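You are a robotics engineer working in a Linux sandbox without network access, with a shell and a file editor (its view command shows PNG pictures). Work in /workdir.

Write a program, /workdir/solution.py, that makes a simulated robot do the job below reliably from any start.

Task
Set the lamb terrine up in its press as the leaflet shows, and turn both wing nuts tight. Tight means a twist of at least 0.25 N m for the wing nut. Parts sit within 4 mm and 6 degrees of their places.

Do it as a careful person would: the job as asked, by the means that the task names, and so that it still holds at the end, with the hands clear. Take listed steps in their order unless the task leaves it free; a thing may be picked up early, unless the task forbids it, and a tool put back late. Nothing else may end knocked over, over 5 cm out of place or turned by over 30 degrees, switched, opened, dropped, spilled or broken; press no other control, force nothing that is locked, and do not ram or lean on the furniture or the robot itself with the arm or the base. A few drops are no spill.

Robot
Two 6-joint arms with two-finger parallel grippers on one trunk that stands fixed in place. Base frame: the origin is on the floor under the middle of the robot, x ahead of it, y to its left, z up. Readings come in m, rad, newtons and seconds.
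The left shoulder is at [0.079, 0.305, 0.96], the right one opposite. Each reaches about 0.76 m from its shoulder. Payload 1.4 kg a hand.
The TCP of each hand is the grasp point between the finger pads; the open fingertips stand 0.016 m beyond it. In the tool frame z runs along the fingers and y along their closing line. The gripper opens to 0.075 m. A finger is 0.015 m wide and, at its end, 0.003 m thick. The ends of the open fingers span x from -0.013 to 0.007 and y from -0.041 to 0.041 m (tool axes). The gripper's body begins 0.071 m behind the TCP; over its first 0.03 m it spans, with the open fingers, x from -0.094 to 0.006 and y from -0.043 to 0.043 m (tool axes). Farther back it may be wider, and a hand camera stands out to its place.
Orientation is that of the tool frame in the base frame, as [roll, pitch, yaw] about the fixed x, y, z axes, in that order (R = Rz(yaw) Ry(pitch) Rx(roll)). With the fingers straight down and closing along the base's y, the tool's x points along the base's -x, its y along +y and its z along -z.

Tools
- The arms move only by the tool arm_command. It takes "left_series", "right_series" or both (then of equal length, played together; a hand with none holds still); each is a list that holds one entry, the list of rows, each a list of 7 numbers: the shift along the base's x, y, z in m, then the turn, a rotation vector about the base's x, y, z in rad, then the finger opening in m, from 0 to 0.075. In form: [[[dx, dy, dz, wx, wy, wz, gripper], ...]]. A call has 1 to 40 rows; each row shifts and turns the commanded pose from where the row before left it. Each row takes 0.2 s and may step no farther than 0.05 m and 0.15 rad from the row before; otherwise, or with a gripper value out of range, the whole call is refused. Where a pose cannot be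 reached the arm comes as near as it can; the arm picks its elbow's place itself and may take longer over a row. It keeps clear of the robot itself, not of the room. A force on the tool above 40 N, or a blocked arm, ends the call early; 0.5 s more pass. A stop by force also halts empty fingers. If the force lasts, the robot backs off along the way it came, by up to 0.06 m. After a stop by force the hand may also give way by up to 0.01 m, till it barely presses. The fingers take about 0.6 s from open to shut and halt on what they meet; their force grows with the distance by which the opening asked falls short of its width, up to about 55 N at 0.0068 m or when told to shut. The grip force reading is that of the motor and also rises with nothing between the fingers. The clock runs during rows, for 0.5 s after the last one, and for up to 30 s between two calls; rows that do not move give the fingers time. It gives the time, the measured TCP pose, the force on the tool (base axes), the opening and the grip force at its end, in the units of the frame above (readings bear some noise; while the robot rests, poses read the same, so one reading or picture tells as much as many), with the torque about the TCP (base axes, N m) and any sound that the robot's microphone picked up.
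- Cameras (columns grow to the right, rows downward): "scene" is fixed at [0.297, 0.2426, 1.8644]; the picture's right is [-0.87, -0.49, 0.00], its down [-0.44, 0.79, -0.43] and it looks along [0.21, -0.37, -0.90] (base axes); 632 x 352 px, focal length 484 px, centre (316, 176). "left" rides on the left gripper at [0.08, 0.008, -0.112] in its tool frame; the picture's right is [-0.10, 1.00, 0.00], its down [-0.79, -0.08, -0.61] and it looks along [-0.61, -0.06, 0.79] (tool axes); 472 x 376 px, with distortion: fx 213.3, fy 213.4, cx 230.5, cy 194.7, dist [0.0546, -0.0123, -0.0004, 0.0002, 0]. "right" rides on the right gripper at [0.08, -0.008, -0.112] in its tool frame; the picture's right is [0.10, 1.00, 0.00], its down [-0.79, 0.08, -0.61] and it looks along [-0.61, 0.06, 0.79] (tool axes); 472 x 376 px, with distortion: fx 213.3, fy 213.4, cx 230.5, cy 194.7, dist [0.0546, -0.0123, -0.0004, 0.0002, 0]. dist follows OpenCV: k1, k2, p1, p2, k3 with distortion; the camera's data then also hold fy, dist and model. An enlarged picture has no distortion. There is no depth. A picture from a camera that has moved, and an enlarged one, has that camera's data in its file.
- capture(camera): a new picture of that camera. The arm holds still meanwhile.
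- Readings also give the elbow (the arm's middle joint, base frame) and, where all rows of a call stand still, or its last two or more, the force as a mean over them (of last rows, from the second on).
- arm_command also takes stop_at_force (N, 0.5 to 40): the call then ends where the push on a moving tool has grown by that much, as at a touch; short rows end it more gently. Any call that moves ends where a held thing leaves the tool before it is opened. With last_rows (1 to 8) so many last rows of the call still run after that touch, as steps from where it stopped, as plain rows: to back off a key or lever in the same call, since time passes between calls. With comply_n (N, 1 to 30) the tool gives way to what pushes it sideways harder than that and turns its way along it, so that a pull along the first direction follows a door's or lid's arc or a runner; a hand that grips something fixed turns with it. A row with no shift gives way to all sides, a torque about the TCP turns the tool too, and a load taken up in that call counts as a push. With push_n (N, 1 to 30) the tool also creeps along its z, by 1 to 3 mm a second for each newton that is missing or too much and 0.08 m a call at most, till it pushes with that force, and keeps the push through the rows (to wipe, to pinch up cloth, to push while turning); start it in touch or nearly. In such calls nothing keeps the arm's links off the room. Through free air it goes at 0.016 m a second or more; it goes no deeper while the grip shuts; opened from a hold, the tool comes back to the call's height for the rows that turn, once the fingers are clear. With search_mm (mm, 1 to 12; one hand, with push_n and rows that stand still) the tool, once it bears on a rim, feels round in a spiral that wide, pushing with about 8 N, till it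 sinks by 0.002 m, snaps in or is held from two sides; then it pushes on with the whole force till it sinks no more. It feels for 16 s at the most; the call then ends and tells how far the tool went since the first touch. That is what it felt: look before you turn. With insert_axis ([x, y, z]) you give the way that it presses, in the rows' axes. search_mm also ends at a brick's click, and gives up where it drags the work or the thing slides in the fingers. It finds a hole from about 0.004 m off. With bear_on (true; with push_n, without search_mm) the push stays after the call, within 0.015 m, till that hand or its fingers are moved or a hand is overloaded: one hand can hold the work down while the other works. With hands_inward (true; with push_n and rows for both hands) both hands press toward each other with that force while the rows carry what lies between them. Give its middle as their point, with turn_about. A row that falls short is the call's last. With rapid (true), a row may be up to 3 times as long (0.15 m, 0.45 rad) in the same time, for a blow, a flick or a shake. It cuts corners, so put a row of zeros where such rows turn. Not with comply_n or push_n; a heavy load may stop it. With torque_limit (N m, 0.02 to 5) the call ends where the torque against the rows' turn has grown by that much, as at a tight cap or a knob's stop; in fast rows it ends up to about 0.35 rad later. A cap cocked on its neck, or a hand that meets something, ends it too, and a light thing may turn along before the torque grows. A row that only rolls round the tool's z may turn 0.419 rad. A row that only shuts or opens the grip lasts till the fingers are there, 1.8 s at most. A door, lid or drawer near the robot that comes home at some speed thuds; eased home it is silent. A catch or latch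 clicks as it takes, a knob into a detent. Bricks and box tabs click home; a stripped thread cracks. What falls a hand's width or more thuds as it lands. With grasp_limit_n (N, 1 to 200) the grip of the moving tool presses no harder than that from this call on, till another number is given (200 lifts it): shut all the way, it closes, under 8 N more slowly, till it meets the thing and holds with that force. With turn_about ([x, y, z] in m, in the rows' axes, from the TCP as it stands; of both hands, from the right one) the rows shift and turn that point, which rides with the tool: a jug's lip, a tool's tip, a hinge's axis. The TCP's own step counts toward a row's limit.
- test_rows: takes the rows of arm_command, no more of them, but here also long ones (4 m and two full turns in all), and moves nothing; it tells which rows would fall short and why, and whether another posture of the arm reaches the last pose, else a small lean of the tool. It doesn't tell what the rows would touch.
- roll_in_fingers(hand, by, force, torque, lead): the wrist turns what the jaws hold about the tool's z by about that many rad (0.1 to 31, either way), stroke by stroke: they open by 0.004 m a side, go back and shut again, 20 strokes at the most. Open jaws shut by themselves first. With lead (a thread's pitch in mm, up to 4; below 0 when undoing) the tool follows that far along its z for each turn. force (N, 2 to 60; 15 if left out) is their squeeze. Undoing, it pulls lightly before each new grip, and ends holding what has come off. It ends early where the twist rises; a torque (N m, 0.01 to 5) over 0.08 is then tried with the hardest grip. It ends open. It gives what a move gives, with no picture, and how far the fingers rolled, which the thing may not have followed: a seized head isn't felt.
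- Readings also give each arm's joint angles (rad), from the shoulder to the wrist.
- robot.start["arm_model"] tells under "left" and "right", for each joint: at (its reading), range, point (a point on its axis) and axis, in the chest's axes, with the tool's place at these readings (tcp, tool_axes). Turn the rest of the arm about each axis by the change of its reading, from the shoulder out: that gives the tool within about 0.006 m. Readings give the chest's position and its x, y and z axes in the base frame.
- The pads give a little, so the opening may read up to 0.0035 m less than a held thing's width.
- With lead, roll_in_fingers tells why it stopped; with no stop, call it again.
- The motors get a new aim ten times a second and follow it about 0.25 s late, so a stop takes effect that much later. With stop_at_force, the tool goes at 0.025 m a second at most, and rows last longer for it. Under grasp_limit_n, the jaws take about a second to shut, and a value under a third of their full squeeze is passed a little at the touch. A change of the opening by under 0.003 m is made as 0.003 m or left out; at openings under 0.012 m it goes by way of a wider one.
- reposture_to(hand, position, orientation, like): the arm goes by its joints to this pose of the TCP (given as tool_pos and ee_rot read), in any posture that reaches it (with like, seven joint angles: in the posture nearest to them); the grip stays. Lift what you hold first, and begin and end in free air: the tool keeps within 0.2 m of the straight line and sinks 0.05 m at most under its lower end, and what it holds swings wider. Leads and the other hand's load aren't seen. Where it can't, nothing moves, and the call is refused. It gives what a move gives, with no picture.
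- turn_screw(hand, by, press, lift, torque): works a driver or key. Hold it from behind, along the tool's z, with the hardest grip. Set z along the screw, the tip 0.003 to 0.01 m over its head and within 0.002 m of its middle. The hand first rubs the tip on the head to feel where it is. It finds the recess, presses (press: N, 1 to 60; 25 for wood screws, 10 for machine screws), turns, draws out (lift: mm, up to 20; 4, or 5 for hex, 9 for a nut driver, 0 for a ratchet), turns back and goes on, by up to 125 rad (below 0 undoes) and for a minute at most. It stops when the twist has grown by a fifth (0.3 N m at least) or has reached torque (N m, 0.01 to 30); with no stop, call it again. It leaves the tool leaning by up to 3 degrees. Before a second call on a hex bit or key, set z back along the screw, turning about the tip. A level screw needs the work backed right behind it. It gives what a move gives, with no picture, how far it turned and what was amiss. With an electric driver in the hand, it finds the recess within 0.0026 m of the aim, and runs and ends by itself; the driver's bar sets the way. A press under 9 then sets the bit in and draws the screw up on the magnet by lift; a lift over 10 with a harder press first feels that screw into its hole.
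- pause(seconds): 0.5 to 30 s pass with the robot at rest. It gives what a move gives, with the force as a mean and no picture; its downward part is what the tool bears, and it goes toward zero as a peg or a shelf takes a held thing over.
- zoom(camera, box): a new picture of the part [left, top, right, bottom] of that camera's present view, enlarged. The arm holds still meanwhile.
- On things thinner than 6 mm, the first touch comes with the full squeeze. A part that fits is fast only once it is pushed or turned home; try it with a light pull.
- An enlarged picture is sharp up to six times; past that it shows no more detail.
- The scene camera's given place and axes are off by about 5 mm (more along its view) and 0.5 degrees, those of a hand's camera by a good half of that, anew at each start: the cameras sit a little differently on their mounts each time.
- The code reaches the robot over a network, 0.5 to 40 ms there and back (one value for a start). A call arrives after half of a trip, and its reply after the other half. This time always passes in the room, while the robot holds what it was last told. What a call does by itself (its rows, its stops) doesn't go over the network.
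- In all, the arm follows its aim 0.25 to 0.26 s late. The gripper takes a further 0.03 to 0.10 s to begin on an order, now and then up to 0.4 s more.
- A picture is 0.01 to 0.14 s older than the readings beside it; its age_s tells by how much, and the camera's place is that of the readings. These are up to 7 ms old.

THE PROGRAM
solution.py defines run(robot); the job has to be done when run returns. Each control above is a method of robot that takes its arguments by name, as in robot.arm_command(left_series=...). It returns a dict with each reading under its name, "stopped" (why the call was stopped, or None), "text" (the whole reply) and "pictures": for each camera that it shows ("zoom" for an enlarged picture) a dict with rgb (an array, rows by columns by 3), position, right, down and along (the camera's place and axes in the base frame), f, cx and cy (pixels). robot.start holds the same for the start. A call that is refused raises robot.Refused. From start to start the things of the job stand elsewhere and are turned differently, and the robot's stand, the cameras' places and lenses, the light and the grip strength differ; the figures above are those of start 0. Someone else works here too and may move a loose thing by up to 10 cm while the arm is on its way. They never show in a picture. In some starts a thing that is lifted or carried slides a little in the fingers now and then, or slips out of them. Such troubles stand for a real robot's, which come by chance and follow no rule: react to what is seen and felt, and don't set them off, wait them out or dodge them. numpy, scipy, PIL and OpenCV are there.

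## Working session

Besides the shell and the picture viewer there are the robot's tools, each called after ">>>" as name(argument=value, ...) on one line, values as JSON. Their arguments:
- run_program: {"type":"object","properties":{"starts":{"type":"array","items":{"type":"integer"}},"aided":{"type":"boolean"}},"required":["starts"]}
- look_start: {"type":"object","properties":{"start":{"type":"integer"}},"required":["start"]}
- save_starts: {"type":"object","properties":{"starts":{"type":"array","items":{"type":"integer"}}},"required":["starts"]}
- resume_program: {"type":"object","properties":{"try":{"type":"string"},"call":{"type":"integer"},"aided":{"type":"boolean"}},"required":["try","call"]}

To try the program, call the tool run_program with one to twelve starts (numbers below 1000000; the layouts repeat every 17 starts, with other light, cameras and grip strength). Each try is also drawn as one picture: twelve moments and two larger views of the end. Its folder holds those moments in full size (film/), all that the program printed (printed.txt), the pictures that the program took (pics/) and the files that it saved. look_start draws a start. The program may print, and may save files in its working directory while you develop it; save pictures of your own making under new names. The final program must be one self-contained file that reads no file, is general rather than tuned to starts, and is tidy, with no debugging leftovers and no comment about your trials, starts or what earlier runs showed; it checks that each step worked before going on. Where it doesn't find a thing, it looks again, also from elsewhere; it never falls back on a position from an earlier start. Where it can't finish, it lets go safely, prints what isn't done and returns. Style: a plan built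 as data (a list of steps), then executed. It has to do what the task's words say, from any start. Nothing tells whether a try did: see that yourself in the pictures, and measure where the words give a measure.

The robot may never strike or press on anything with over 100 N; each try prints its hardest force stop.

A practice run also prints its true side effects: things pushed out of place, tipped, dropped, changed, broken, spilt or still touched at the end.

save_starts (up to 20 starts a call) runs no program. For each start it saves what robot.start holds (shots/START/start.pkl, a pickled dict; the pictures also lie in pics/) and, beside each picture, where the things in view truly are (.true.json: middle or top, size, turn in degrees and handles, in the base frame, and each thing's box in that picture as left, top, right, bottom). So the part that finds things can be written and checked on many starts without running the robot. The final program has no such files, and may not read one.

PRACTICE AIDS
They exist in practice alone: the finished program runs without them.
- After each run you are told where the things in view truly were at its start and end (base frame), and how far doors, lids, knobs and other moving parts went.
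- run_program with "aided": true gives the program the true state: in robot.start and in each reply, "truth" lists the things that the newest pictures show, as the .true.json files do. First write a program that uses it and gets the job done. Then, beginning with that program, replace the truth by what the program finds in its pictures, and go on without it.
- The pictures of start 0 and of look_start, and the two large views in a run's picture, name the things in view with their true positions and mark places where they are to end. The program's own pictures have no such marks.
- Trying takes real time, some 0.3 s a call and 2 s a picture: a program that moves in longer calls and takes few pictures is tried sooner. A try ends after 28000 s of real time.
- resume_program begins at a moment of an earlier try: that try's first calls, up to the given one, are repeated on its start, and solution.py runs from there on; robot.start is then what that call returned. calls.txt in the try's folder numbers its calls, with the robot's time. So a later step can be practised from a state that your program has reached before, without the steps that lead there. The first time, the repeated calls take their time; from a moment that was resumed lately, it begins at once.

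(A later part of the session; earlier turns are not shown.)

```bash
cd /workdir/dev; cat i_plan.py; cat t4.py; cat t5.py
```

```text
# ---------------------------------------------------------------- planning

# For each part: how high it sits above the foot of the base, and how far above that it meets its guides.
SEATS = {"pan": (0.025, 0.006), "mould": (0.03, 0.004), "plate": (0.076, 0.014), "beam": (0.112, 0.06),
         "spring": (0.128, 0.044), "washer": (0.158, 0.014), "nut": (0.161, 0.011)}
HOVER = 0.04
ELBOW_ROOM = 0.012
STILL = np.eye(4)
# A move is a pair of poses: the tool is moved by the first in the base frame and by the second in its own.
TAKING = [(STILL, STILL), (STILL, pose(-UP * HOVER)), (pose(UP * HOVER), STILL), (STILL, pose(-UP * HOVER / 2))]


class Station:
    """A place at which a thing is taken or put, with the price of doing so by each hand, variant and grasp."""

    def __init__(self, hands, kind, grasps, place, moves, obstacles, skews=(), rocks=(), symmetries=None):
        self.hands, self.grasps, self.place, self.moves, self.obstacles = hands, grasps, place, moves, obstacles
        self.load = kind.load if kind else 0.0
        # A choice among grasps leaves some reach to spare for the one grasp that comes of it.
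        self.spare = 0.04 if len(grasps) > 1 else 0.005
        self.symmetries = kind.symmetries if symmetries is None else symmetries
        slacks = np.array([ORIGIN] + [axis * sign * angle * DEG for axis, angles in ((X_AXIS, skews), (Y_AXIS, rocks))
                                      for angle in angles for sign in (1, -1)])
        holds = np.array([grasp.tool for grasp in grasps])
        pivots = pose(np.array([grasp.pinch for grasp in grasps]))
        holds = holds @ pivots @ pose(ORIGIN, Rotation.from_rotvec(slacks).as_matrix())[:, None] @ inverse(pivots)
        self.tools = (place @ self.symmetries[:, None, None] @ holds).reshape(-1, len(grasps), 4, 4)
        hull = gripper_shape(round(grasps[0].opening / MM)).hull
        above = (self.tools[..., 2, :3] @ hull.T).min(-1) + self.tools[..., 2, 3] > TABLE + MM
        slack_prices = np.tile(np.linalg.norm(slacks * [4, 2.5, 0], axis=1), len(self.symmetries))[:, None]
        self.prices = np.array([slack_prices + self.reach_prices(hand, above) for hand in hands])
        self.checked = np.zeros(len(grasps), bool)

    def reach_prices(self, hand, usable):
        distances = np.linalg.norm((self.tools[..., :3, 3] - hand.chain.foot)[..., :2], axis=-1)
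        margins = np.where(usable & (distances < 0.8), np.inf, 0)
        for outer, inner in self.moves:
            open_ = margins > self.spare
            margins[open_] = np.minimum(margins[open_], hand.postures(outer @ self.tools[open_] @ inner, self.load)[1])
        return np.where(margins > self.spare, 0.7 * np.exp(-(np.maximum(margins, 0) - 0.04) / 0.06) + distances, np.inf)

    def check(self, grasp):
        """Adds the price of coming near to other things with this grasp."""
        variants = np.flatnonzero(np.isfinite(self.prices[:, :, grasp]).any(0))
        tools = np.concatenate([outer @ self.tools[variants, grasp] @ inner for outer, inner in self.moves])
        gripper = round(self.grasps[grasp].opening / MM)
        tips, body = (clearance(shape, tools, self.obstacles, 0.015).reshape(len(self.moves), -1).min(0)
                      for shape in (gripper_shape(gripper, False), gripper_shape()))
        price = 0.6 * np.maximum(0, 1 - tips / 0.006) ** 2 + (1 - body / 0.015) ** 2
        self.prices[:, variants, grasp] += np.where((tips > self.spare / 40) & (body > self.spare / 20), price, np.inf)
        self.checked[grasp] = True

    def table(self):
        """The price for each hand and grasp."""
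        return self.prices.min(1)

    def best(self):
        """The cheapest hand and grasp, by their numbers, or None."""
        while True:
            table = self.table() + [grasp.cost for grasp in self.grasps]
            hand, grasp = np.unravel_index(table.argmin(), table.shape)
            if not np.isfinite(table[hand, grasp]):
                return None
            if self.checked[grasp]:
                return hand, grasp
            self.check(grasp)

    def choice(self, hand, grasp):
        """The best tool pose for this hand and grasp, and the symmetry of the thing that goes with it."""
        variant = self.prices[hand, :, grasp].argmin()
        return self.tools[variant, grasp], self.symmetries[variant * len(self.symmetries) // len(self.tools)]


def seat_place(base, name, side=0):
    return base @ pose((side * POST, 0, SEATS[name][0]))


def seat_station(hands, thing, grasps, place, obstacles):
    """Where a part goes down into its seat; a nut also has to be turned by half a turn at a time."""
    up = place[:3, 2]
    moves = [(pose(up * rise), STILL) for rise in np.linspace(SEATS[thing.name][1] + 0.015, 0, 4)]
    symmetries = thing.kind.symmetries
    if thing.name == "nut":
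        symmetries = np.array([turned(UP * yaw) for yaw in np.arange(0, 360, 10) * DEG])
        moves += [(pose(up * rise) @ turned(-up * angle * DEG, place[:3, 3]), STILL)
                  for angle in (181, -6, 90, 45, 135) for rise in (0.012, -0.008)]
    return Station(hands, thing.kind, grasps, place, moves, obstacles, symmetries=symmetries)


def press_before(bench, site, name):
    """The base at a site, with the parts that come before the named one."""
    earlier = list(SEATS)[:list(SEATS).index(name)]
    return [(bench.base.shape, site)] + [(bench.named(part)[0].shape, seat_place(site, part, side)) for part in earlier
                                         for side in ((1, -1) if len(bench.named(part)) > 1 else (0,))]


def reach(bench, points):
    """How far the points lie from the nearer arm."""
    return np.min([np.linalg.norm((points - hand.chain.foot)[..., :2], axis=-1) for hand in bench.hands], axis=0)


def spots(bench, thing, reserved, movable=()):
    """Places on the boards and behind them at which the thing may be set down.

    Each comes with its price and with those of the movable things that would have to leave it first."""
    kind, boards = thing.kind, bench.floors()[:2]
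    middle = (bench.boards[0].centre() + bench.boards[1].centre()) / 2
    grid = np.meshgrid(np.arange(-0.09, 0.1 if kind.small else 0.26, 0.0125), np.arange(-0.3, 0.3, 0.0125), 0.0)
    tops = np.stack(grid, -1).reshape(-1, 3) + middle
    tops[:, 2] = ground(boards, tops)
    fixed = reserved + bench.solids([thing, *bench.boards, *movable]) + [(FITTINGS, boards[1][1])] + bench.surroundings()
    rests = kind.rests if thing.name == "nut" else kind.rests[:1]
    found = []
    for lie in lies(kind, rests, (30 if kind.small else 22.5) * DEG):
        places = shifted(lie, tops)
        feet = apply(places, kind.shape.middle + (kind.shape.hull - kind.shape.middle) * (1.3 if kind.small else 0.4))
        on_board = (ground(boards, feet.reshape(-1, 3)).reshape(len(places), -1) > TABLE + BOARD / 2).all(1)
        places = places[on_board | (tops[:, 0] > middle[0]) & (clearance(kind.shape, places, boards) > 0.01)]
        for other in fixed:
            places = places[clearance(kind.shape, places, [other], ELBOW_ROOM) >= ELBOW_ROOM]
        gaps = np.array([clearance(kind.shape, places, others, 0.03) for others in
                         [fixed] + [[(other.shape, other.place())] for other in movable]])
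        blocked = gaps < ELBOW_ROOM
        prices = 0.5 * (1 - np.where(blocked, 0.03, gaps).min(0) / 0.03) + 2.5 * blocked.sum(0)
        prices += 4 * np.maximum(0, reach(bench, places[:, :3, 3]) - 0.47)
        for _ in range(10):
            if np.isfinite(prices).any():
                best = prices.argmin()
                found.append((prices[best], places[best], list(itertools.compress(movable, blocked[1:, best]))))
                prices[np.linalg.norm(places[:, :2, 3] - places[best, :2, 3], axis=1) < 0.04] = np.inf
    beam = bench.named("beam")[0]
    if kind.small and beam.seat:
        top = flat_pose(*beam.centre() + UP * 0.008, yaw_of(beam.place()))
        found += [(0.2, top @ pose(X_AXIS * x) @ lie, []) for x in (-0.05, 0, 0.05) for lie in lies(kind, rests[:1], 30 * DEG)]
    return sorted(found, key=lambda spot: spot[0])


def station_at(bench, thing, place, obstacles, putting=False):
    """A station at which the thing lies loose."""
    kind = thing.kind
    return Station(bench.hands, kind, kind.grasps, place, TAKING, obstacles, kind.skews,
                   kind.rocks if putting and place[2, 2] > 0.9 else ())


def cheapest(start, goal, stops=()):
    """The cheapest way from one station to another, with up to two of the stops (put, take, price) on the way.

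    Returns its price and its visits, each a station with the numbers of the hand and the grasp."""
    costs = np.array([grasp.cost for grasp in start.grasps])
    while True:
        tables = [goal.table() + costs]
        if stops:
            puts, takes = (np.array([stop[k].table() for stop in stops]) for k in (0, 1))
            puts += np.array([stop[2] for stop in stops])[:, None, None] + 1.0 + costs
            onward = []
            for _ in range(2):
                onward.append((takes + tables[-1]).reshape(len(stops), -1))
                tables.append((puts + onward[-1].min(1)[:, None, None]).min(0))
        totals = (start.table() + np.array(tables)).reshape(len(tables), -1)
        count, hold = np.unravel_index(totals.argmin(), totals.shape)
        if not np.isfinite(totals[count, hold]):
            return np.inf, None
        visits = [(start, divmod(hold, len(costs)))]
        for level in range(count - 1, -1, -1):
            stop = (puts[(slice(None), *visits[-1][1])] + onward[level].min(1)).argmin()
            visits += [(stops[stop][0], visits[-1][1]), (stops[stop][1], divmod(onward[level][stop].argmin(), len(costs)))]
        visits.append((goal, visits[-1][1]))
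        unchecked = [(station, grasp) for station, (_, grasp) in visits if not station.checked[grasp]]
        if not unchecked:
            return totals[count, hold], visits
        for station, grasp in unchecked:
            station.check(grasp)


def route(bench, thing, goal):
    """The first leg of the cheapest way to bring a thing to a station.

    Returns the hand, the grasp, its tool pose and the station to go to."""
    obstacles = bench.obstacles([thing])
    start = station_at(bench, thing, thing.place(), obstacles)
    price, visits = cheapest(start, goal)
    if price > 3.5 and start.best():
        price, visits = cheapest(start, goal, [
            (station_at(bench, thing, place, obstacles, True), station_at(bench, thing, place, obstacles), crowding)
            for crowding, place, _ in spots(bench, thing, [])])
    if visits is None:
        raise Trouble(f"there is no way to bring the {thing.name} to its place")
    hand, grasp = visits[0][1]
    tool, symmetry = start.choice(hand, grasp)
    grasp = thing.kind.grasps[grasp]
    return bench.hands[hand], grasp.moved(symmetry @ grasp.tool), tool, visits[1][0]


def fetch_price(bench, site, thing, place, without=()):
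    """The price of fetching a part from this place when its turn has come."""
    order = list(SEATS)
    gone = [other for other in bench.things[3:] if order.index(other.name) < order.index(thing.name)]
    press = press_before(bench, site, thing.name)
    start = station_at(bench, thing, place, bench.obstacles([thing, bench.base, *gone, *without]) + press)
    goal = start if thing.kind.small else seat_station(bench.hands, thing, thing.kind.grasps,
                                                       seat_place(site, thing.name), press)
    return cheapest(start, goal)[0]


def plan_parking(bench, site, movers, room, waiting=()):
    """Moves the movers out of the room, in thought, and whatever lies where they are to go. Returns the moves or None."""
    if not movers:
        return []
    thing, poses = movers[0], [other.pose for other in bench.things]
    movable = [other for other in bench.things[3:] if not (other is thing or other in waiting or other.seat)]
    starts = functools.cache(lambda *gone: station_at(bench, thing, thing.place(), bench.obstacles([thing, *gone])))
    if not starts().best():
        return None
    queue = [(price - 2.3 * sum(other in movers for other in blockers), False, place, blockers)
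             for price, place, blockers in spots(bench, thing, room, movable if len(waiting) < 3 else ())]
    tries = 0
    while queue and tries < (2 if waiting else 4):
        price, weighed, place, blockers = queue.pop(np.argmin([entry[0] for entry in queue]))
        if not weighed:
            there = cheapest(starts(*blockers), station_at(bench, thing, place, bench.obstacles([thing, *blockers]), True))[0]
            back = fetch_price(bench, site, thing, place, movers + blockers) if np.isfinite(there) else np.inf
            if np.isfinite(back):
                queue.append((price + there + back - 4, True, place, blockers))
            continue
        tries += 1
        first = plan_parking(bench, site, blockers, room + [(thing.shape, place)], [*waiting, thing])
        if first is not None:
            thing.pose, done = place, [other for other, _ in first]
            rest = plan_parking(bench, site, [other for other in movers[1:] if other not in done], room,
                                [*waiting, thing, *done])
            if rest is not None:
                return first + [(thing, place)] + rest
        for other, old in zip(bench.things, poses):
            other.pose = old
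    return None


def plan_carry(bench, site, without=()):
    """The poses through which both hands carry the base to a site, and each hand's tool pose in the base's frame."""
    base, start = bench.base, bench.base.place()
    obstacles = bench.obstacles([base, *without])
    site = min(site @ base.kind.symmetries, key=lambda place: np.linalg.norm(difference(place, start)))
    for lift in np.arange(0.05, 0.125, 0.005):
        top_a, top_b = (flat_pose(*place[:2, 3], TABLE + lift, yaw_of(place)) for place in (start, site))
        across = line(top_a, top_b, 0.03)
        if clearance(base.shape, lifted(across, -0.024), obstacles).min() > 0.008:
            break
    else:
        return None
    path = np.array([start, top_a, *across, site])
    moves = [(place @ inverse(start), inner) for place in (start, site) for inner in (STILL, pose(-UP * HOVER))]
    moves += [(place @ inverse(start), STILL) for place in path[1:-1]]
    holds = {}
    for hand in bench.hands:
        symmetry = base.kind.symmetries[[int(hand.side * start[1, 0] < 0)]]
        station = Station([hand], base.kind, base.kind.grasps, start, moves, obstacles, symmetries=symmetry)
        best = station.best()
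        if best is None:
            return None
        holds[hand] = inverse(start) @ station.choice(*best)[0]
    return path, holds


def footing(bench, places):
    """For places of the base, how far each foot and each post stands inside the edge of a board."""
    points = apply(places, np.r_[FEET, [(POST, 0, 0), (-POST, 0, 0)]])
    return np.max([(board.shape.high - np.abs(apply(inverse(board.place()), points)))[..., :2].min(-1)
                   for board in bench.boards], axis=0)


def within_reach(bench, site):
    """Whether every part can be put into the press at this site."""
    return all(seat_station(bench.hands, thing, thing.kind.grasps, seat_place(site, thing.name, side),
                            press_before(bench, site, thing.name)).best() for thing, side in turns(bench))


def choose_site(bench):
    """A place on the boards at which the press can be built, and the things that have to leave first, with their spots."""
    base, boards = bench.base, bench.floors()[:2]
    middle, heading = (bench.boards[0].centre() + bench.boards[1].centre()) / 2, wrap(yaw_of(boards[0][1]), np.pi)
    places = np.array([flat_pose(middle[0] + x, middle[1] + y, TABLE + BOARD, heading + (90 + yaw) * DEG) for x, y, yaw in
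                       itertools.product(np.arange(-0.1, 0.08, 0.005), np.arange(-0.18, 0.2, 0.008), (0, -4, 4))])

    def reaches():
        return reach(bench, apply(places, [(x, 0, 0) for x in (POST, -POST, 0)]))

    feet = footing(bench, places)
    places = places[(feet[:, 2:].min(1) > 0.012) & (reaches().max(1) < 0.48)
                    & (footing(bench, shifted(places, -0.016 * X_AXIS))[:, 4:].min(1) > 0.012)]
    places = places[clearance(base.shape, places, [(FITTINGS, boards[1][1])] + bench.surroundings()) > 0.01]
    loose = [thing for thing in bench.things[3:] if not thing.seat]
    gaps = np.array([clearance(base.shape, places, [(thing.shape, thing.place())], 0.03) for thing in loose])
    prices = np.array([0.7 if thing.kind.small else 1.0 for thing in loose]) @ np.where(gaps < 0.8 * ELBOW_ROOM, 1, 0.5 - gaps / 0.06)
    # With its front feet off the board the base still stands, but it leans; with only one of them off it rocks.
    feet = footing(bench, places)
    prices += np.select([feet[:, :2].min(1) > 0.012, feet[:, :2].max(1) < -0.01], [0, 1.5], 2.5) + 25 * np.ptp(feet[:, :2], axis=1)
    prices += 15 * np.maximum(0, reaches() - 0.42).sum(1) + 50 * np.maximum(0, 0.022 - feet.min(1).clip(0.012))
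    for _ in range(25):
        if not np.isfinite(prices).any():
            break
        site, blocking = places[prices.argmin()], gaps[:, prices.argmin()] < 0.8 * ELBOW_ROOM
        prices[np.linalg.norm(apply(places, base.shape.hull) - apply(site, base.shape.hull), axis=2).max(1) < 0.014] = np.inf
        movers = list(itertools.compress(loose, blocking))
        carry = plan_carry(bench, site, movers)
        if carry and within_reach(bench, shifted(site, 0.006 * X_AXIS)):
            movers += [thing for thing in loose if thing not in movers and thing.kind.small
                       and np.isinf(fetch_price(bench, site, thing, thing.place(), movers))]
            path, holds = carry
            room = [(base.shape, site)] + [(gripper_shape(45), path[k] @ hold) for k in (0, -1) for hold in holds.values()]
            starts = {thing: station_at(bench, thing, thing.place(), bench.obstacles(movers)) for thing in movers}
            if not all(start.best() for start in starts.values()):
                continue
            lanes = [(gripper_shape(30), start.choice(*start.best())[0]) for thing, start in starts.items()
                     if thing.kind.small and np.isinf(fetch_price(bench, site, thing, thing.place(), movers))
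                     and clearance(base.shape, site[None], [(thing.shape, thing.place())])[0] > 0]
            poses = [thing.pose for thing in loose]
            moves = plan_parking(bench, site, movers, room + lanes)
            carry = moves is not None and plan_carry(bench, site)
            for thing, old in zip(loose, poses):
                thing.pose = old
            if carry:
                return site, moves
    raise Trouble("there is no site for the base within reach")


def turns(bench):
    """Each part with the side of the base that it goes to."""
    return [(thing, side) for name in SEATS for thing, side in zip(bench.named(name), (1, -1) if name in STOCK[7:] else (0,))]


# offline planner test: things are teleported
exec(open('/workdir/dev/lib.py').read())
class R:pass
def lean(T):return np.degrees(np.arccos(-T[2,2]))
def draw_top(b,extra=()):
    im=np.full((420,400,3),255,np.uint8)
    for sh,p in b.surroundings()+b.solids()+list(extra):
        for c,_ in sh.solids:
            q=apply(p,c);uv=np.c_[200-q[:,1]*450,400-(q[:,0]-.1)*550];cv2.polylines(im,[cv2.convexHull(uv.astype(np.int32))],True,(0,0,255) if any(p is e[1] for e in extra) else (90,90,90),1)
    return im
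ims=[]
if os.environ.get('VERB'):
    def tr(n,fmt):
        f=globals()[n]
        def g(*a,**k):
            r=f(*a,**k);print('   ',n,fmt(a,r),flush=True);return r
        globals()[n]=g
    tr('plan_carry',lambda a,r:(a[1][:2,3],[t.name for t in a[2]] if len(a)>2 else '',r and round(r[0][1][2,3]-TABLE,3)))
    tr('within_reach',lambda a,r:r)
    tr('plan_parking',lambda a,r:([t.name for t in a[2]],len(a[4]) if len(a)>4 else 0,r is not None))
trail=[]
def mark(n,ch):
    f=globals()[n]
    def g(*a,**k):
        r=f(*a,**k)
        if n!='plan_parking' or len(a)<5:trail.append(ch.upper() if r is not None and r is not False else ch)
        return r
    globals()[n]=g
mark('plan_carry','c');mark('within_reach','r');mark('plan_parking','p')
for n in map(int,sys.argv[1].split(',')):
    D=pickle.load(open(f'/workdir/lay/{n}.pkl','rb'));r=R();r.start=D['start'];b=Bench(r);t0=time.time()
    for t,(nm,p) in zip(b.things,D['things']):t.pose=p
    for h in b.hands:h.set_reading(h.rest)
    out=f'{n}:';trail.clear()
    def leg(t,goal):
        global out
        h,g,T,st=route(b,t,goal);out+=' %s%.0f'%(h.name[0].upper(),lean(T));t.pose=spot=st.place
        if st is goal:return True
        out+='>'+('lie' if spot[2,2]<.5 else 'beam' if spot[2,3]>.8 else 'up')
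    try:
        site,moves=choose_site(b);out+=' site %.3f %.3f %.0f (%.0fs)'%(*site[:2,3],yaw_of(site)/DEG-90,time.time()-t0);ims.append(draw_top(b,[(b.base.shape,site)]+[(t.shape,p) for t,p in moves]));cv2.putText(ims[-1],str(n),(5,65),0,.9,(0,0,0),2)
        for t,p in moves:
            out+=' | park '+t.name
            for _ in range(3):
                if leg(t,station_at(b,t,p,b.obstacles([t]),True)):break
        c=plan_carry(b,site);out+=' | carry %.0f '%((c[0][1][2,3]-TABLE)*1e3)+str([round(lean(c[0][0]@h)) for h in c[1].values()]);b.base.pose=c[0][-1]
        for t,side in turns(b):
            out+=' | '+t.name
            for _ in range(4):
                if not t.seat:t.seat=leg(t,seat_station(b.hands,t,t.kind.grasps,seat_place(b.base.pose,t.name,side),b.obstacles([t])))
    except (Trouble,TypeError) as e:out+=' !!!! '+str(e)
    print(out,''.join(trail),'%.0fs'%(time.time()-t0),flush=True)
pickle.dump(ims,open('/tmp/top%s.pkl'%sys.argv[1].split(',')[0],'wb'))
src=open('/workdir/dev/t4.py').read();exec(src[:src.index('ims=[]')])
def load(n):
    D=pickle.load(open(f'/workdir/lay/{n}.pkl','rb'));r=R();r.start=D['start'];b=Bench(r)
    for t,(nm,p) in zip(b.things,D['things']):t.pose=p
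    for h in b.hands:h.set_reading(h.rest)
    return b
```

```bash
cd /workdir/dev; cat j_skills.py l_main.py
```

```text
# ---------------------------------------------------------------- taking and putting

LOOKS = pinches([ORIGIN], 0, WIDE_OPEN, range(-50, 51, 10), [-0.05], lean_cost=0.15)
HEADINGS = np.array([turned(UP * yaw * DEG) for yaw in range(0, 180, 15)])


def visit(bench, point, earlier, across=None):
    """Brings a hand's camera near to a point, away from earlier eyes and well out of a plane. Returns that camera."""
    station = Station(bench.hands, None, LOOKS, pose(point), [(STILL, STILL)], bench.obstacles(), symmetries=HEADINGS)
    eyes = (station.tools @ bench.hands[0].camera.pose)[..., :3, 3]
    rays = point + (eyes - point)[..., None, :] * np.linspace(0.15, 1, 24)[:, None]
    for shape, place in bench.solids():
        station.prices += 0.6 * (shape.distance(apply(inverse(place), rays), 0.01).min(-1) < 0.006)
    for eye in earlier:
        station.prices += np.exp(-(np.linalg.norm(eyes - eye, axis=-1) / 0.12) ** 2)
    if across is not None:
        station.prices -= 3 * np.minimum(np.abs(unit(eyes - point) @ across), 0.75)
    best = station.best()
    if best is None:
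        raise Trouble("no camera can be brought near")
    hand = bench.hands[best[0]]
    bench.retire(bench.other(hand))
    bench.set_fingers({hand: WIDE_OPEN})
    bench.travel(hand, station.choice(*best)[0])
    return hand.camera


def confirm(bench, thing, camera, afresh=False):
    """Looks at a loose thing, and round about if it isn't as believed. Returns its support."""
    support = bench.look(camera, thing)
    enough = SEEN if thing.kind.ragged and not afresh else FOUND
    for half, wanted in ((0.02, 1.0 if afresh else enough), (0.11, enough)):
        if support < wanted:
            view = bench.enlarge(camera, thing.centre()[None], half + thing.shape.size / 2)
            if bench.seek(thing, view, camera, area_round(thing.centre(), half), max(FOUND, support + 0.03)):
                support = bench.look(camera, thing)
    return support


def inspect(bench, thing):
    """Looks closely at a loose thing, from other sides if need be. A ragged one is where two views cross."""
    eyes, first, plane = [], None, None
    for _ in range(3 + thing.kind.ragged):
        camera = visit(bench, thing.centre(), eyes, plane)
        eyes.append(camera.place()[:3, 3])
        if confirm(bench, thing, camera, True) < FOUND:
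            continue
        sight = eyes[-1], unit(thing.centre() - eyes[-1]), thing.place()[:3, 2]
        if thing.kind.ragged:
            place = first and crossing(thing, first, sight)
            if place is None:
                first, plane = sight, unit(np.cross(*sight[1:]))
                continue
            thing.set(place, spread_of(1.5, 3), camera)
        bench.lay(thing)
        thing.inspected = True
        return
    bench.phantoms.append((thing.name, thing.pose))
    thing.pose = None
    raise Trouble(f"the {thing.name} isn't where it was")


def crossing(thing, *sights):
    """The pose of a round thing from two sights, each an eye, a ray and the axis as it seemed; None if they disagree.

    A sight tells well in which plane with its ray the axis lies, and roughly at which angle, but not to which side."""
    eyes, rays, axes = map(np.array, zip(*sights))
    lengths = np.linalg.lstsq(rays.T * [1, -1], eyes[1] - eyes[0], rcond=None)[0]
    points = eyes + rays * lengths[:, None]
    trials = unit(thing.belief.random.normal(size=(40000, 3)))
    angles, seemed = np.arccos(np.abs(trials @ rays.T)), np.arccos(np.abs(np.sum(axes * rays, 1)))
    misses = np.sum((trials @ np.cross(rays, axes).T / (2.5 * DEG)) ** 2 + ((angles - seemed) / (14 * DEG)) ** 2, 1)
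    if misses.min() > 8 or np.linalg.norm(points[1] - points[0]) > 0.008:
        return None
    axis = trials[misses.argmin()]
    return pose(points[1], align(UP, axis * np.sign(axis[2]))) @ pose(-thing.shape.middle)


def look_over(bench):
    """Finds every thing, and makes sure of those that have shown only from afar."""
    bench.survey()
    for thing in bench.things[2:]:
        if thing.merit < SURE:
            inspect(bench, thing)


def watch(bench, thing, places=(), slack=0.3):
    """Looks at a held thing together with the places that it is to go to, end by end if it is long."""
    hand, hull = thing.hand, thing.shape.hull
    if not hand.holds(thing.grasp.width):
        raise Trouble(f"the {thing.name} has left the fingers")
    ends = [hull] if thing.kind.small else [np.r_[hull[side * hull[:, 0] > 0], [(side * 0.7 * hull[:, 0].max(), 0, 0)]]
                                            for side in (1, -1)]
    for shift, wanted in ((slack, FOUND), (5, SEEN)):
        thing.loosen(spread_of((shift, 0.1, shift), shift * np.array([0.7, 2.4, 0.7])), thing.grasp.point)
        supports = [] if thing.kind.small or shift < 1 and places else [bench.look(hand.camera, thing)]
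        supports += [bench.look(hand.camera, thing, np.vstack([apply(place, end) for place in (thing.place(), *places)]))
                     for end in ends if places or thing.kind.small]
        if np.mean(supports) >= wanted:
            return
    raise Trouble(f"the {thing.name} doesn't show in the fingers")


def take(bench, thing, goal):
    """Picks a thing up so that it can go on toward the goal. Returns the next station on its way."""
    thing.inspected = False
    for _ in range(4):
        if thing.kind.small and not thing.inspected:
            inspect(bench, thing)
        hand, grasp, tool, onward = route(bench, thing, goal)
        planned = thing.place()
        hold = inverse(planned) @ tool
        bench.retire(bench.other(hand))
        bench.set_fingers({hand: grasp.opening})
        bench.travel(hand, backed(tool, HOVER))
        if confirm(bench, thing, hand.camera) < SEEN:
            raise Trouble(f"the {thing.name} isn't where it was")
        moved = np.linalg.norm(difference(thing.place(), planned) * [1, 1, 1, 0.04, 0.04, 0.04]) > 0.012
        if not moved and (thing.inspected or not thing.kind.ragged) and Station(
                [hand], None, [grasp.moved(hold)], thing.place(), TAKING, bench.obstacles([thing]), symmetries=STILL[None]).best():
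            break
    else:
        raise Trouble(f"no grasp on the {thing.name} stays free")
    for distance in (0.016, 0):
        bench.slide({hand: backed(thing.place() @ hold, distance)})
        bench.look(hand.camera, thing, None if thing.kind.small else apply(thing.place(), grasp.point + 0.05 * STAR))
        bench.settle({hand: backed(thing.place() @ hold, distance)}, (0.7 if thing.kind.small else 1.2) * MM + distance / 20)
    bench.set_fingers({hand: 0})
    for _ in range(2 * thing.kind.small):
        if hand.holds(grasp.width):
            break
        # The fingers have passed over the thing, or caught on what is under it.
        lying, hold = thing.place(), inverse(thing.place()) @ backed(hand.place(), np.sign(hand.gap - grasp.width) * 1.8 * MM)
        bench.set_fingers({hand: grasp.opening})
        thing.loosen(spread_of((1, 1, 0.2), (1, 1, 3)))
        if bench.look(hand.camera, thing) < SEEN or apart(thing.kind, thing.place(), lying) > 0.004:
            break
        bench.settle({hand: thing.place() @ hold}, 0.4 * MM)
        bench.set_fingers({hand: 0})
    if not hand.holds(grasp.width):
        thing.loosen(spread_of(4, 10))
        raise Trouble(f"the fingers missed the {thing.name}")
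    thing.grip(hand, grasp)
    hand.load = thing.kind.load
    lift(bench, thing)
    watch(bench, thing, slack=1.0)
    return onward


def lift(bench, thing):
    """Raises a held thing clear of what it lies on, or off the posts that it is on."""
    base, rise = bench.base.place(), UP * HOVER
    if clearance(thing.shape, thing.place()[None], [(POSTS, base)])[0] < 0:
        rise = base[:3, 2] * (POST_TOP + 0.03 - apply(inverse(base), thing.centre())[2])
    bench.slide({thing.hand: shifted(thing.hand.place(), rise)}, 0.008)


def let_go(bench, hand):
    """Opens the fingers and draws them back."""
    thing, tool = hand.held, hand.place()
    bench.set_fingers({hand: thing.grasp.opening})
    thing.release()
    thing.loosen(spread_of(1.5, 6 if thing.kind.small else 2))
    bench.slide({hand: backed(tool, HOVER)})


def landing(bench, thing, spot):
    """The station at which a thing can be put down as it is held."""
    kind = thing.kind
    return Station([thing.hand], kind, [thing.hold()], lifted(spot, 0.003), TAKING, bench.obstacles(), kind.skews,
                   kind.rocks if spot[2, 2] > 0.9 else ())


def set_down(bench, thing, spot):
    """Puts the held thing down at a free place."""
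    hand, station = thing.hand, landing(bench, thing, spot)
    if not station.best():
        raise Trouble(f"the {thing.name} can't be put down as it is held")
    tool, symmetry = station.choice(0, 0)
    place = tool @ thing.pose

    def goal(rise):
        return {hand: lifted(lowered(thing.shape, place, bench.floors()), rise) @ inverse(thing.pose)}

    bench.travel(hand, goal(HOVER)[hand])
    bench.settle(goal(HOVER), 3 * MM, 2)
    watch(bench, thing, slack=1.5)
    bench.slide(goal(0.006))
    bench.settle(goal(0.006), 1.5 * MM, 2)
    bench.slide(goal(-0.002), 0.003)
    bench.bear([hand], -0.1)
    let_go(bench, hand)
    thing.pose = shifted(spot @ symmetry, (thing.centre() - apply(spot, thing.shape.middle)) * [1, 1, 0])
    if confirm(bench, thing, hand.camera) < SEEN:
        raise Trouble(f"the {thing.name} didn't stay where it was put")
    bench.lay(thing)


def fetch(bench, thing, goal):
    """Takes a thing, with set-downs if need be, so that it can be put at the station that goal() gives."""
    for _ in range(5):
        station = goal()
        onward = take(bench, thing, station)
        if onward is station:
            return
        set_down(bench, thing, onward.place)
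    raise Trouble(f"the {thing.name} can't be got into the right grasp")


def park(bench, thing, spot):
    fetch(bench, thing, lambda: station_at(bench, thing, spot, bench.obstacles([thing]), True))
    set_down(bench, thing, spot)


def put_aside(bench, thing):
    """Puts the held thing down at the best place that suits its grasp."""
    lift(bench, thing)
    watch(bench, thing, slack=3)
    spot = next((place for _, place, _ in spots(bench, thing, []) if landing(bench, thing, place).best()), None)
    if spot is None:
        raise Trouble(f"there is no room for the {thing.name}")
    set_down(bench, thing, spot)


def free(bench, hand):
    """Lets a hand put down what it has, or give up what it has lost, and draws it back."""
    thing = hand.held
    if thing:
        bench.set_fingers({hand: 0})
        with contextlib.suppress(Trouble):
            if hand.gap > EMPTY:
                put_aside(bench, thing)
    if hand.held:
        if hand.gap > EMPTY:
            with contextlib.suppress(Trouble):
                bench.slide({hand: lowered(thing.shape, thing.place(), bench.solids()) @ inverse(thing.pose)}, 0.005)
        thing.pose = thing.hand = hand.held = None
    hand.load = 0.0
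    if hand.opening < hand.gap + MM:
        bench.set_fingers({hand: min(hand.gap + 0.014, WIDE_OPEN)})
    if bench.room(hand, hand.place()[None], bench.solids(), 0.012)[0] < 0.012:
        bench.slide({hand: backed(hand.place(), HOVER)})


def swing(path):
    """The base's pose and the share of its weight that the hands bear, for each row of a carry along a path.

    The arms yield so far under the base that they count as blocked if they stand still, so a carry is a single call."""
    start, top_a, top_b, site = path[[0, 1, -2, -1]]
    across = int(np.clip(np.linalg.norm(difference(top_b, top_a)[:3]) / 0.018, 6, 15))
    stages = [(start, 0, 0), (lifted(start, 0.01), 1, 5), (top_a, 1, 4), (top_b, 1, across), (lifted(site, 0.02), 1, 4),
              (lifted(site, -0.014), 1, 8), (lifted(site, -0.004), 0, 4)]
    rows = []
    for (a, share_a, _), (b, share_b, count) in zip(stages, stages[1:]):
        for time in np.arange(1, count + 1) / count:
            eased = time * time * (3 - 2 * time) if b is top_b else time
            rows.append((nudged(a, difference(b, a) * eased), share_a + (share_b - share_a) * time))
    return map(np.array, zip(*rows))


def carry_base(bench, site):
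    """Both hands take the base by its posts and carry it to the site."""
    base, carry = bench.base, plan_carry(bench, site)
    if carry is None or clearance(base.shape, site[None], bench.solids([base, *bench.boards]))[0] < 0.004:
        raise Trouble("the way for the base isn't clear")
    path, holds = carry

    def tools(distance):
        return {hand: backed(base.place() @ hold, distance) for hand, hold in holds.items()}

    bench.set_fingers(dict.fromkeys(holds, 0.045))
    for hand in holds:
        bench.travel(hand, tools(HOVER)[hand])
        if confirm(bench, base, hand.camera) < SEEN or apart(base.kind, base.place(), path[0]) > 0.015:
            raise Trouble("the base isn't where it was")
    bench.slide(tools(0))
    for hand in holds:
        bench.look(hand.camera, base, hand.place()[:3, 3] + 0.07 * STAR)
    bench.settle(tools(0), 1.2 * MM)
    bench.set_fingers(dict.fromkeys(holds, 0))
    if not all(hand.holds(0.008) for hand in holds):
        raise Trouble("the fingers missed a post")
    path[0] = base.place()
    holds = {hand: inverse(path[0]) @ hand.place() for hand in holds}
    places, shares = swing(path)
    series = {}
    for hand, hold in holds.items():
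        hand.load = base.kind.load
        series[hand] = hand.exact(places @ hold), 0
        hand.load, hand.trim = 0.0, np.zeros(6)
    bench.send(series, shares[:, None] * base.kind.load)
    bench.bear(bench.hands, 0.0)
    left, right = (hand.place()[:3, 3] for hand in bench.hands)
    was_left, was_right = ((path[-1] @ holds[hand])[:3, 3] for hand in bench.hands)
    change = np.r_[left + right - was_left - was_right, turn_vector(align(was_left - was_right, left - right))]
    base.set(nudged(path[-1], change * [0.5, 0.5, 0, 0, 0, 1]), spread_of((6, 4, 2), (1, 2.5, 2)))
    bench.set_fingers(dict.fromkeys(holds, 0.045))
    bench.slide({hand: backed(hand.place(), HOVER) for hand in holds})
    if min([confirm(bench, base, hand.camera) for hand in holds]) < SEEN:
        raise Trouble("the base isn't where it was put")
    bench.lay(base)


def stands_ready(bench):
    """Whether the base stands firmly where every part can be put into it."""
    place = bench.base.place()
    return (tilt_of(place) < 4.5 * DEG and footing(bench, place[None])[0, 4:].min() > 0.006
            and within_reach(bench, place))


def place_base(bench):
    """Makes room for the base within reach of the arms, and carries it there."""
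    site, moves = choose_site(bench)
    for thing, spot in moves:
        park(bench, thing, spot)
    look_over(bench)
    carry_base(bench, site)
    look_over(bench)
    if not stands_ready(bench):
        raise Trouble("the base doesn't stand well")


# ---------------------------------------------------------------- building the press

SITS = 0.004
# How far the arm is told past what a part bears on.
PRESS = 0.006


def seat_of(bench, thing, side):
    """Where a part belongs, given where the part under it has come to sit."""
    seat = seat_place(bench.base.place(), thing.name, side)
    under = {"mould": "pan", "plate": "mould"}.get(thing.name)
    if under is None:
        return seat
    own = inverse(seat) @ bench.named(under)[0].place()
    return seat @ flat_pose(*own[:2, 3], 0, wrap(yaw_of(own), np.pi))


def in_seat(bench, thing, side):
    """A part's pose in the frame of its seat, and the symmetry that is taken out of it."""
    own = inverse(seat_of(bench, thing, side)) @ thing.place() @ thing.kind.symmetries
    nearest = np.trace(own, axis1=1, axis2=2).argmax()
    return own[nearest], thing.kind.symmetries[nearest]


def misfit(bench, thing, side):
    """How far a part is from its seat, with a degree of turn or tilt counted as 0.7 mm (less for a small part)."""
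    own = in_seat(bench, thing, side)[0]
    middle = apply(own, thing.shape.middle) - thing.shape.middle
    angle = tilt_of(own) / 3 if thing.kind.small else max(abs(yaw_of(own)), 2 * tilt_of(own))
    return max(np.linalg.norm(middle[:2]), abs(middle[2]), angle / DEG * 0.7 * MM)


def rest_in_seat(bench, thing, side, spread):
    """Takes a part to lie level in its seat; only those in loose guides keep their own way to one side."""
    own, symmetry = in_seat(bench, thing, side)
    aside = np.r_[own[:2, 3], 0, yaw_of(own)] * ([0, 0, 0, 1] if SEATS[thing.name][0] > 0.1 else 1)
    thing.set(seat_of(bench, thing, side) @ flat_pose(*aside) @ inverse(symmetry), spread, bench.base)


class Approach:
    """A held part on its way down into its seat."""

    def __init__(self, bench, thing, side):
        self.bench, self.thing, self.side, self.hand, self.entry = bench, thing, side, thing.hand, SEATS[thing.name][1]
        station = seat_station([self.hand], thing, [thing.hold()], seat_of(bench, thing, side), bench.obstacles())
        if not station.best():
            raise Trouble(f"the {thing.name} can't be put in as it is held")
        # The error is how far a touch has shown the part to be believed off, in the frame of its seat.
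        self.symmetry, self.error = station.choice(0, 0)[1], ORIGIN

    def seat(self):
        return seat_of(self.bench, self.thing, self.side) @ pose(self.error)

    def place(self, rise, x=0.0, y=0.0, twist=0.0):
        return self.seat() @ flat_pose(x, y, rise, twist) @ self.symmetry

    def tool(self, *offsets):
        return self.place(*offsets) @ inverse(self.thing.pose)

    def goal(self, *offsets):
        return {self.hand: self.tool(*offsets)}

    def offsets(self):
        """The part's height over its seat, and its shifts and its twist to the side."""
        own = inverse(self.seat()) @ self.thing.place() @ inverse(self.symmetry)
        return own[2, 3], np.r_[own[:2, 3], yaw_of(own)]

    def line_up(self):
        """Brings the part over its seat, and makes sure of where the press is."""
        bench, hand = self.bench, self.hand
        bench.travel(hand, self.tool(self.entry + 0.025))
        bench.settle(self.goal(self.entry + 0.025), 3 * MM, 2)
        bench.base.loosen(spread_of(0.3, 0.1))
        for doubt in (1, 3):
            hand.loosen(doubt)
            if bench.look(hand.camera, bench.base) >= FOUND:
                break
        watch(bench, self.thing, slack=1.5)

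    def aim(self):
        """Lowers the part until it is just over its guides, looking and correcting on the way."""
        self.error, self.hand.trim = ORIGIN, self.hand.trim * (self.thing.kind.load > 0.15)
        for rise, tolerance in ((0.012, 1.5 * MM), (0.005, 0.9 * MM)):
            self.bench.slide(self.goal(self.entry + rise), 0.005)
            watch(self.bench, self.thing, [self.place(self.entry - 0.006)])
            self.bench.settle(self.goal(self.entry + rise), tolerance)
        if self.thing.kind.small and not self.thing.kind.ragged:
            self.touch()

    def touch(self):
        """Sets the part on the end of its post, off to one side. The height tells the error along the line of sight."""
        sight = unit(self.seat()[:3, :3].T @ (self.hand.camera.place()[:3, 3] - self.thing.centre()))
        across = unit(np.cross(UP, sight))
        self.bench.slide(self.goal(self.entry + 0.005, *0.004 * across[:2]), 0.005)
        self.bench.slide(self.goal(self.entry - PRESS, *0.004 * across[:2]), 0.003)
        excess = self.offsets()[0] - self.entry
        if excess > -0.0007:
            self.error = excess * np.r_[sight[:2] / max(sight[2], 0.45), 1]
        self.bench.slide(self.goal(self.entry + 0.005), 0.005)
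        self.bench.settle(self.goal(self.entry + 0.004), 0.9 * MM)

    def step(self, tools, press=0.0):
        """Plays a row for each of these tool poses, pressing down with this weight (kg). Returns the part's offsets."""
        hand = self.hand
        stopped = self.bench.send({hand: (hand.exact(np.array(tools)), hand.opening)}, hand.load - press)
        if stopped:
            raise Trouble(f"the {self.thing.name} is stuck: {stopped}")
        return self.offsets()

    def steer(self, wanted, gain):
        """Trims the aim by a share of what the part is off these shifts and this twist."""
        hand, (height, aside) = self.hand, self.offsets()
        miss = hand.exact(self.tool(height, *wanted)) - hand.exact(self.tool(height, *aside))
        hand.trim = np.clip(hand.trim + gain * miss, -0.07, 0.07)

    def feel_in(self, depth):
        """Lowers the part to this height in small steps, and rubs it in wherever it bears on a rim."""
        told = height = self.offsets()[0]
        centre, trim = np.zeros(3), self.hand.trim
        while height > depth:
            told -= 0.0013
            if told > height - PRESS:
                height = self.step([self.tool(told, *centre)])[0]
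                self.steer(centre, 0.5)
                continue
            self.hand.trim = trim
            if not self.rub(centre):
                return False
            height, centre = self.offsets()
            told, self.hand.trim = height - PRESS / 2, trim
        return True

    def rub(self, centre):
        """Strokes the part to and fro over a rim, in turning directions and ever farther. Returns whether it has sunk.

        The part drags behind its aim, which therefore leads it by as much as the strokes have fallen short."""
        random, level = self.bench.belief.random, self.offsets()[0]
        angle, lead, last = random.uniform(0, 2 * np.pi), 0.006, centre
        for radius in np.linspace(0.002, 0.0045, 26):
            angle += np.pi + random.normal(0.3, 0.3)
            twist = 0 if self.thing.kind.small else random.normal() * 0.6 / self.thing.shape.size
            way = np.array([np.cos(angle), np.sin(angle), twist])
            aims = np.linspace(last, centre + (radius + lead) * way, 6)[1:]
            height, aside = self.step([self.tool(level - 0.002, *aim) for aim in aims], 0.22)
            if height < level - 0.0019:
                return True
            lead, last = np.clip(lead + 0.4 * (radius - (aside - centre)[:2] @ way[:2]), 0, 0.009), aims[-1]
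            self.steer(centre + radius * way, 0.25)
        return False

    def slide_down(self, depth, hops):
        """Lowers the part along its guides; where it catches, it is lifted a little and set down a little otherwise."""
        height, aside = self.offsets()
        told, self.hand.trim = height - PRESS / 2, self.hand.trim * (self.thing.kind.load > 0.15)
        while height > depth:
            told -= 0.004
            if told > height - 2 * PRESS:
                height = self.step([self.tool(told, *aside)])[0]
                continue
            if not hops:
                return False
            told, hops = height - PRESS, hops - 1
            jog = self.bench.belief.random.normal(size=6) * spread_of((2.2, 2.2, 0), 0.1 / self.thing.shape.size)
            height, aside = self.step([nudged(self.tool(rise, *aside), jog, self.thing.centre())
                                       for rise in [height + 0.005] * 3 + [height - 0.002, told]])
        return True


def insert(bench, thing, side):
    """Lowers the held part into its seat and lets it go there."""
    way = Approach(bench, thing, side)
    guided = max(way.entry - 0.006, 0.0018)

    def goes_in():
        way.aim()
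        way.feel_in(guided)
        watch(bench, thing, [thing.place()], 0.8)
        return way.offsets()[0] < guided + (0.002 if way.entry > 0.01 else 0.0005)

    way.line_up()
    if not (any(goes_in() for _ in range(4)) and way.slide_down(0.009, 25)):
        raise Trouble(f"the {thing.name} doesn't go in")
    way.slide_down(0.002, 3)
    bench.bear([way.hand], -0.1)
    let_go(bench, way.hand)
    if thing.kind.small:
        rest_in_seat(bench, thing, side, spread_of(1, 2))
    if confirm(bench, thing, way.hand.camera) < SEEN or misfit(bench, thing, side) > SITS:
        raise Trouble(f"the {thing.name} doesn't sit in its place")
    take_as_seated(bench, thing, side)


def take_as_seated(bench, thing, side):
    rest_in_seat(bench, thing, side, spread_of((0.6, 0.6, 0.4), 0.025 / thing.shape.size))
    thing.seat = (side,)


def put_in(bench, name, side):
    """Fetches a part and puts it into the press, unless one has come to sit there already."""
    seat = seat_place(bench.base.place(), name, side)
    loose = [thing for thing in bench.named(name) if not thing.seat]
    for thing in loose:
        if misfit(bench, thing, side) < 2 * SITS:
            inspect(bench, thing)
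            if misfit(bench, thing, side) < 0.7 * SITS:
                return take_as_seated(bench, thing, side)
    thing = min(loose, key=lambda thing: side * (seat[:3, 0] @ (seat[:3, 3] - thing.centre())))
    fetch(bench, thing, lambda: seat_station(bench.hands, thing, thing.kind.grasps, seat_of(bench, thing, side),
                                             bench.obstacles([thing])))
    (start_nut if name == "nut" else insert)(bench, thing, side)
# ---------------------------------------------------------------- the job

def seat_step(what, name, side=0):
    return Step(what, functools.partial(put_in, name=name, side=side),
                lambda bench: any(thing.seat == (side,) for thing in bench.named(name)))


Step = collections.namedtuple("Step", "what do done")
PLAN = [
    Step("stand the base within reach", place_base, lambda bench: bench.seated() or stands_ready(bench)),
    seat_step("set the drip pan on the base", "pan"),
    seat_step("set the mould in the pan", "mould"),
    seat_step("lay the pressing plate on the terrine", "plate"),
    seat_step("lay the beam over the posts", "beam"),
    seat_step("put the first spring on", "spring", 1),
    seat_step("put the second spring on", "spring", -1),
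    seat_step("put the first washer on", "washer", 1),
    seat_step("put the second washer on", "washer", -1),
    seat_step("start the first wing nut", "nut", 1),
    seat_step("start the second wing nut", "nut", -1),
    Step("run the wing nuts down", run_down, lambda bench: run_down in bench.finished),
    Step("turn both wing nuts tight", tighten, lambda bench: tighten in bench.finished),
]
ATTEMPTS = 6


def attempt(bench, step, afresh):
    """Tries a step once; if afresh, with free hands and a new look at the table. Returns whether it is done."""
    try:
        if afresh:
            for hand in bench.hands:
                free(bench, hand)
            look_over(bench)
        if not step.done(bench):
            step.do(bench)
        return step.done(bench)
    except (Trouble, bench.robot.Refused) as trouble:
        print(f"{step.what}: {trouble}")
        return False


def run(robot):
    bench = Bench(robot)
    for number, step in enumerate(PLAN):
        if not any(attempt(bench, step, afresh=count or not number) for count in range(ATTEMPTS)):
            print("Not done: " + "; ".join(left.what for left in PLAN[number:]))
            break
    for hand in bench.hands:
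        with contextlib.suppress(Trouble, robot.Refused):
            free(bench, hand)
            bench.retire(hand)
```

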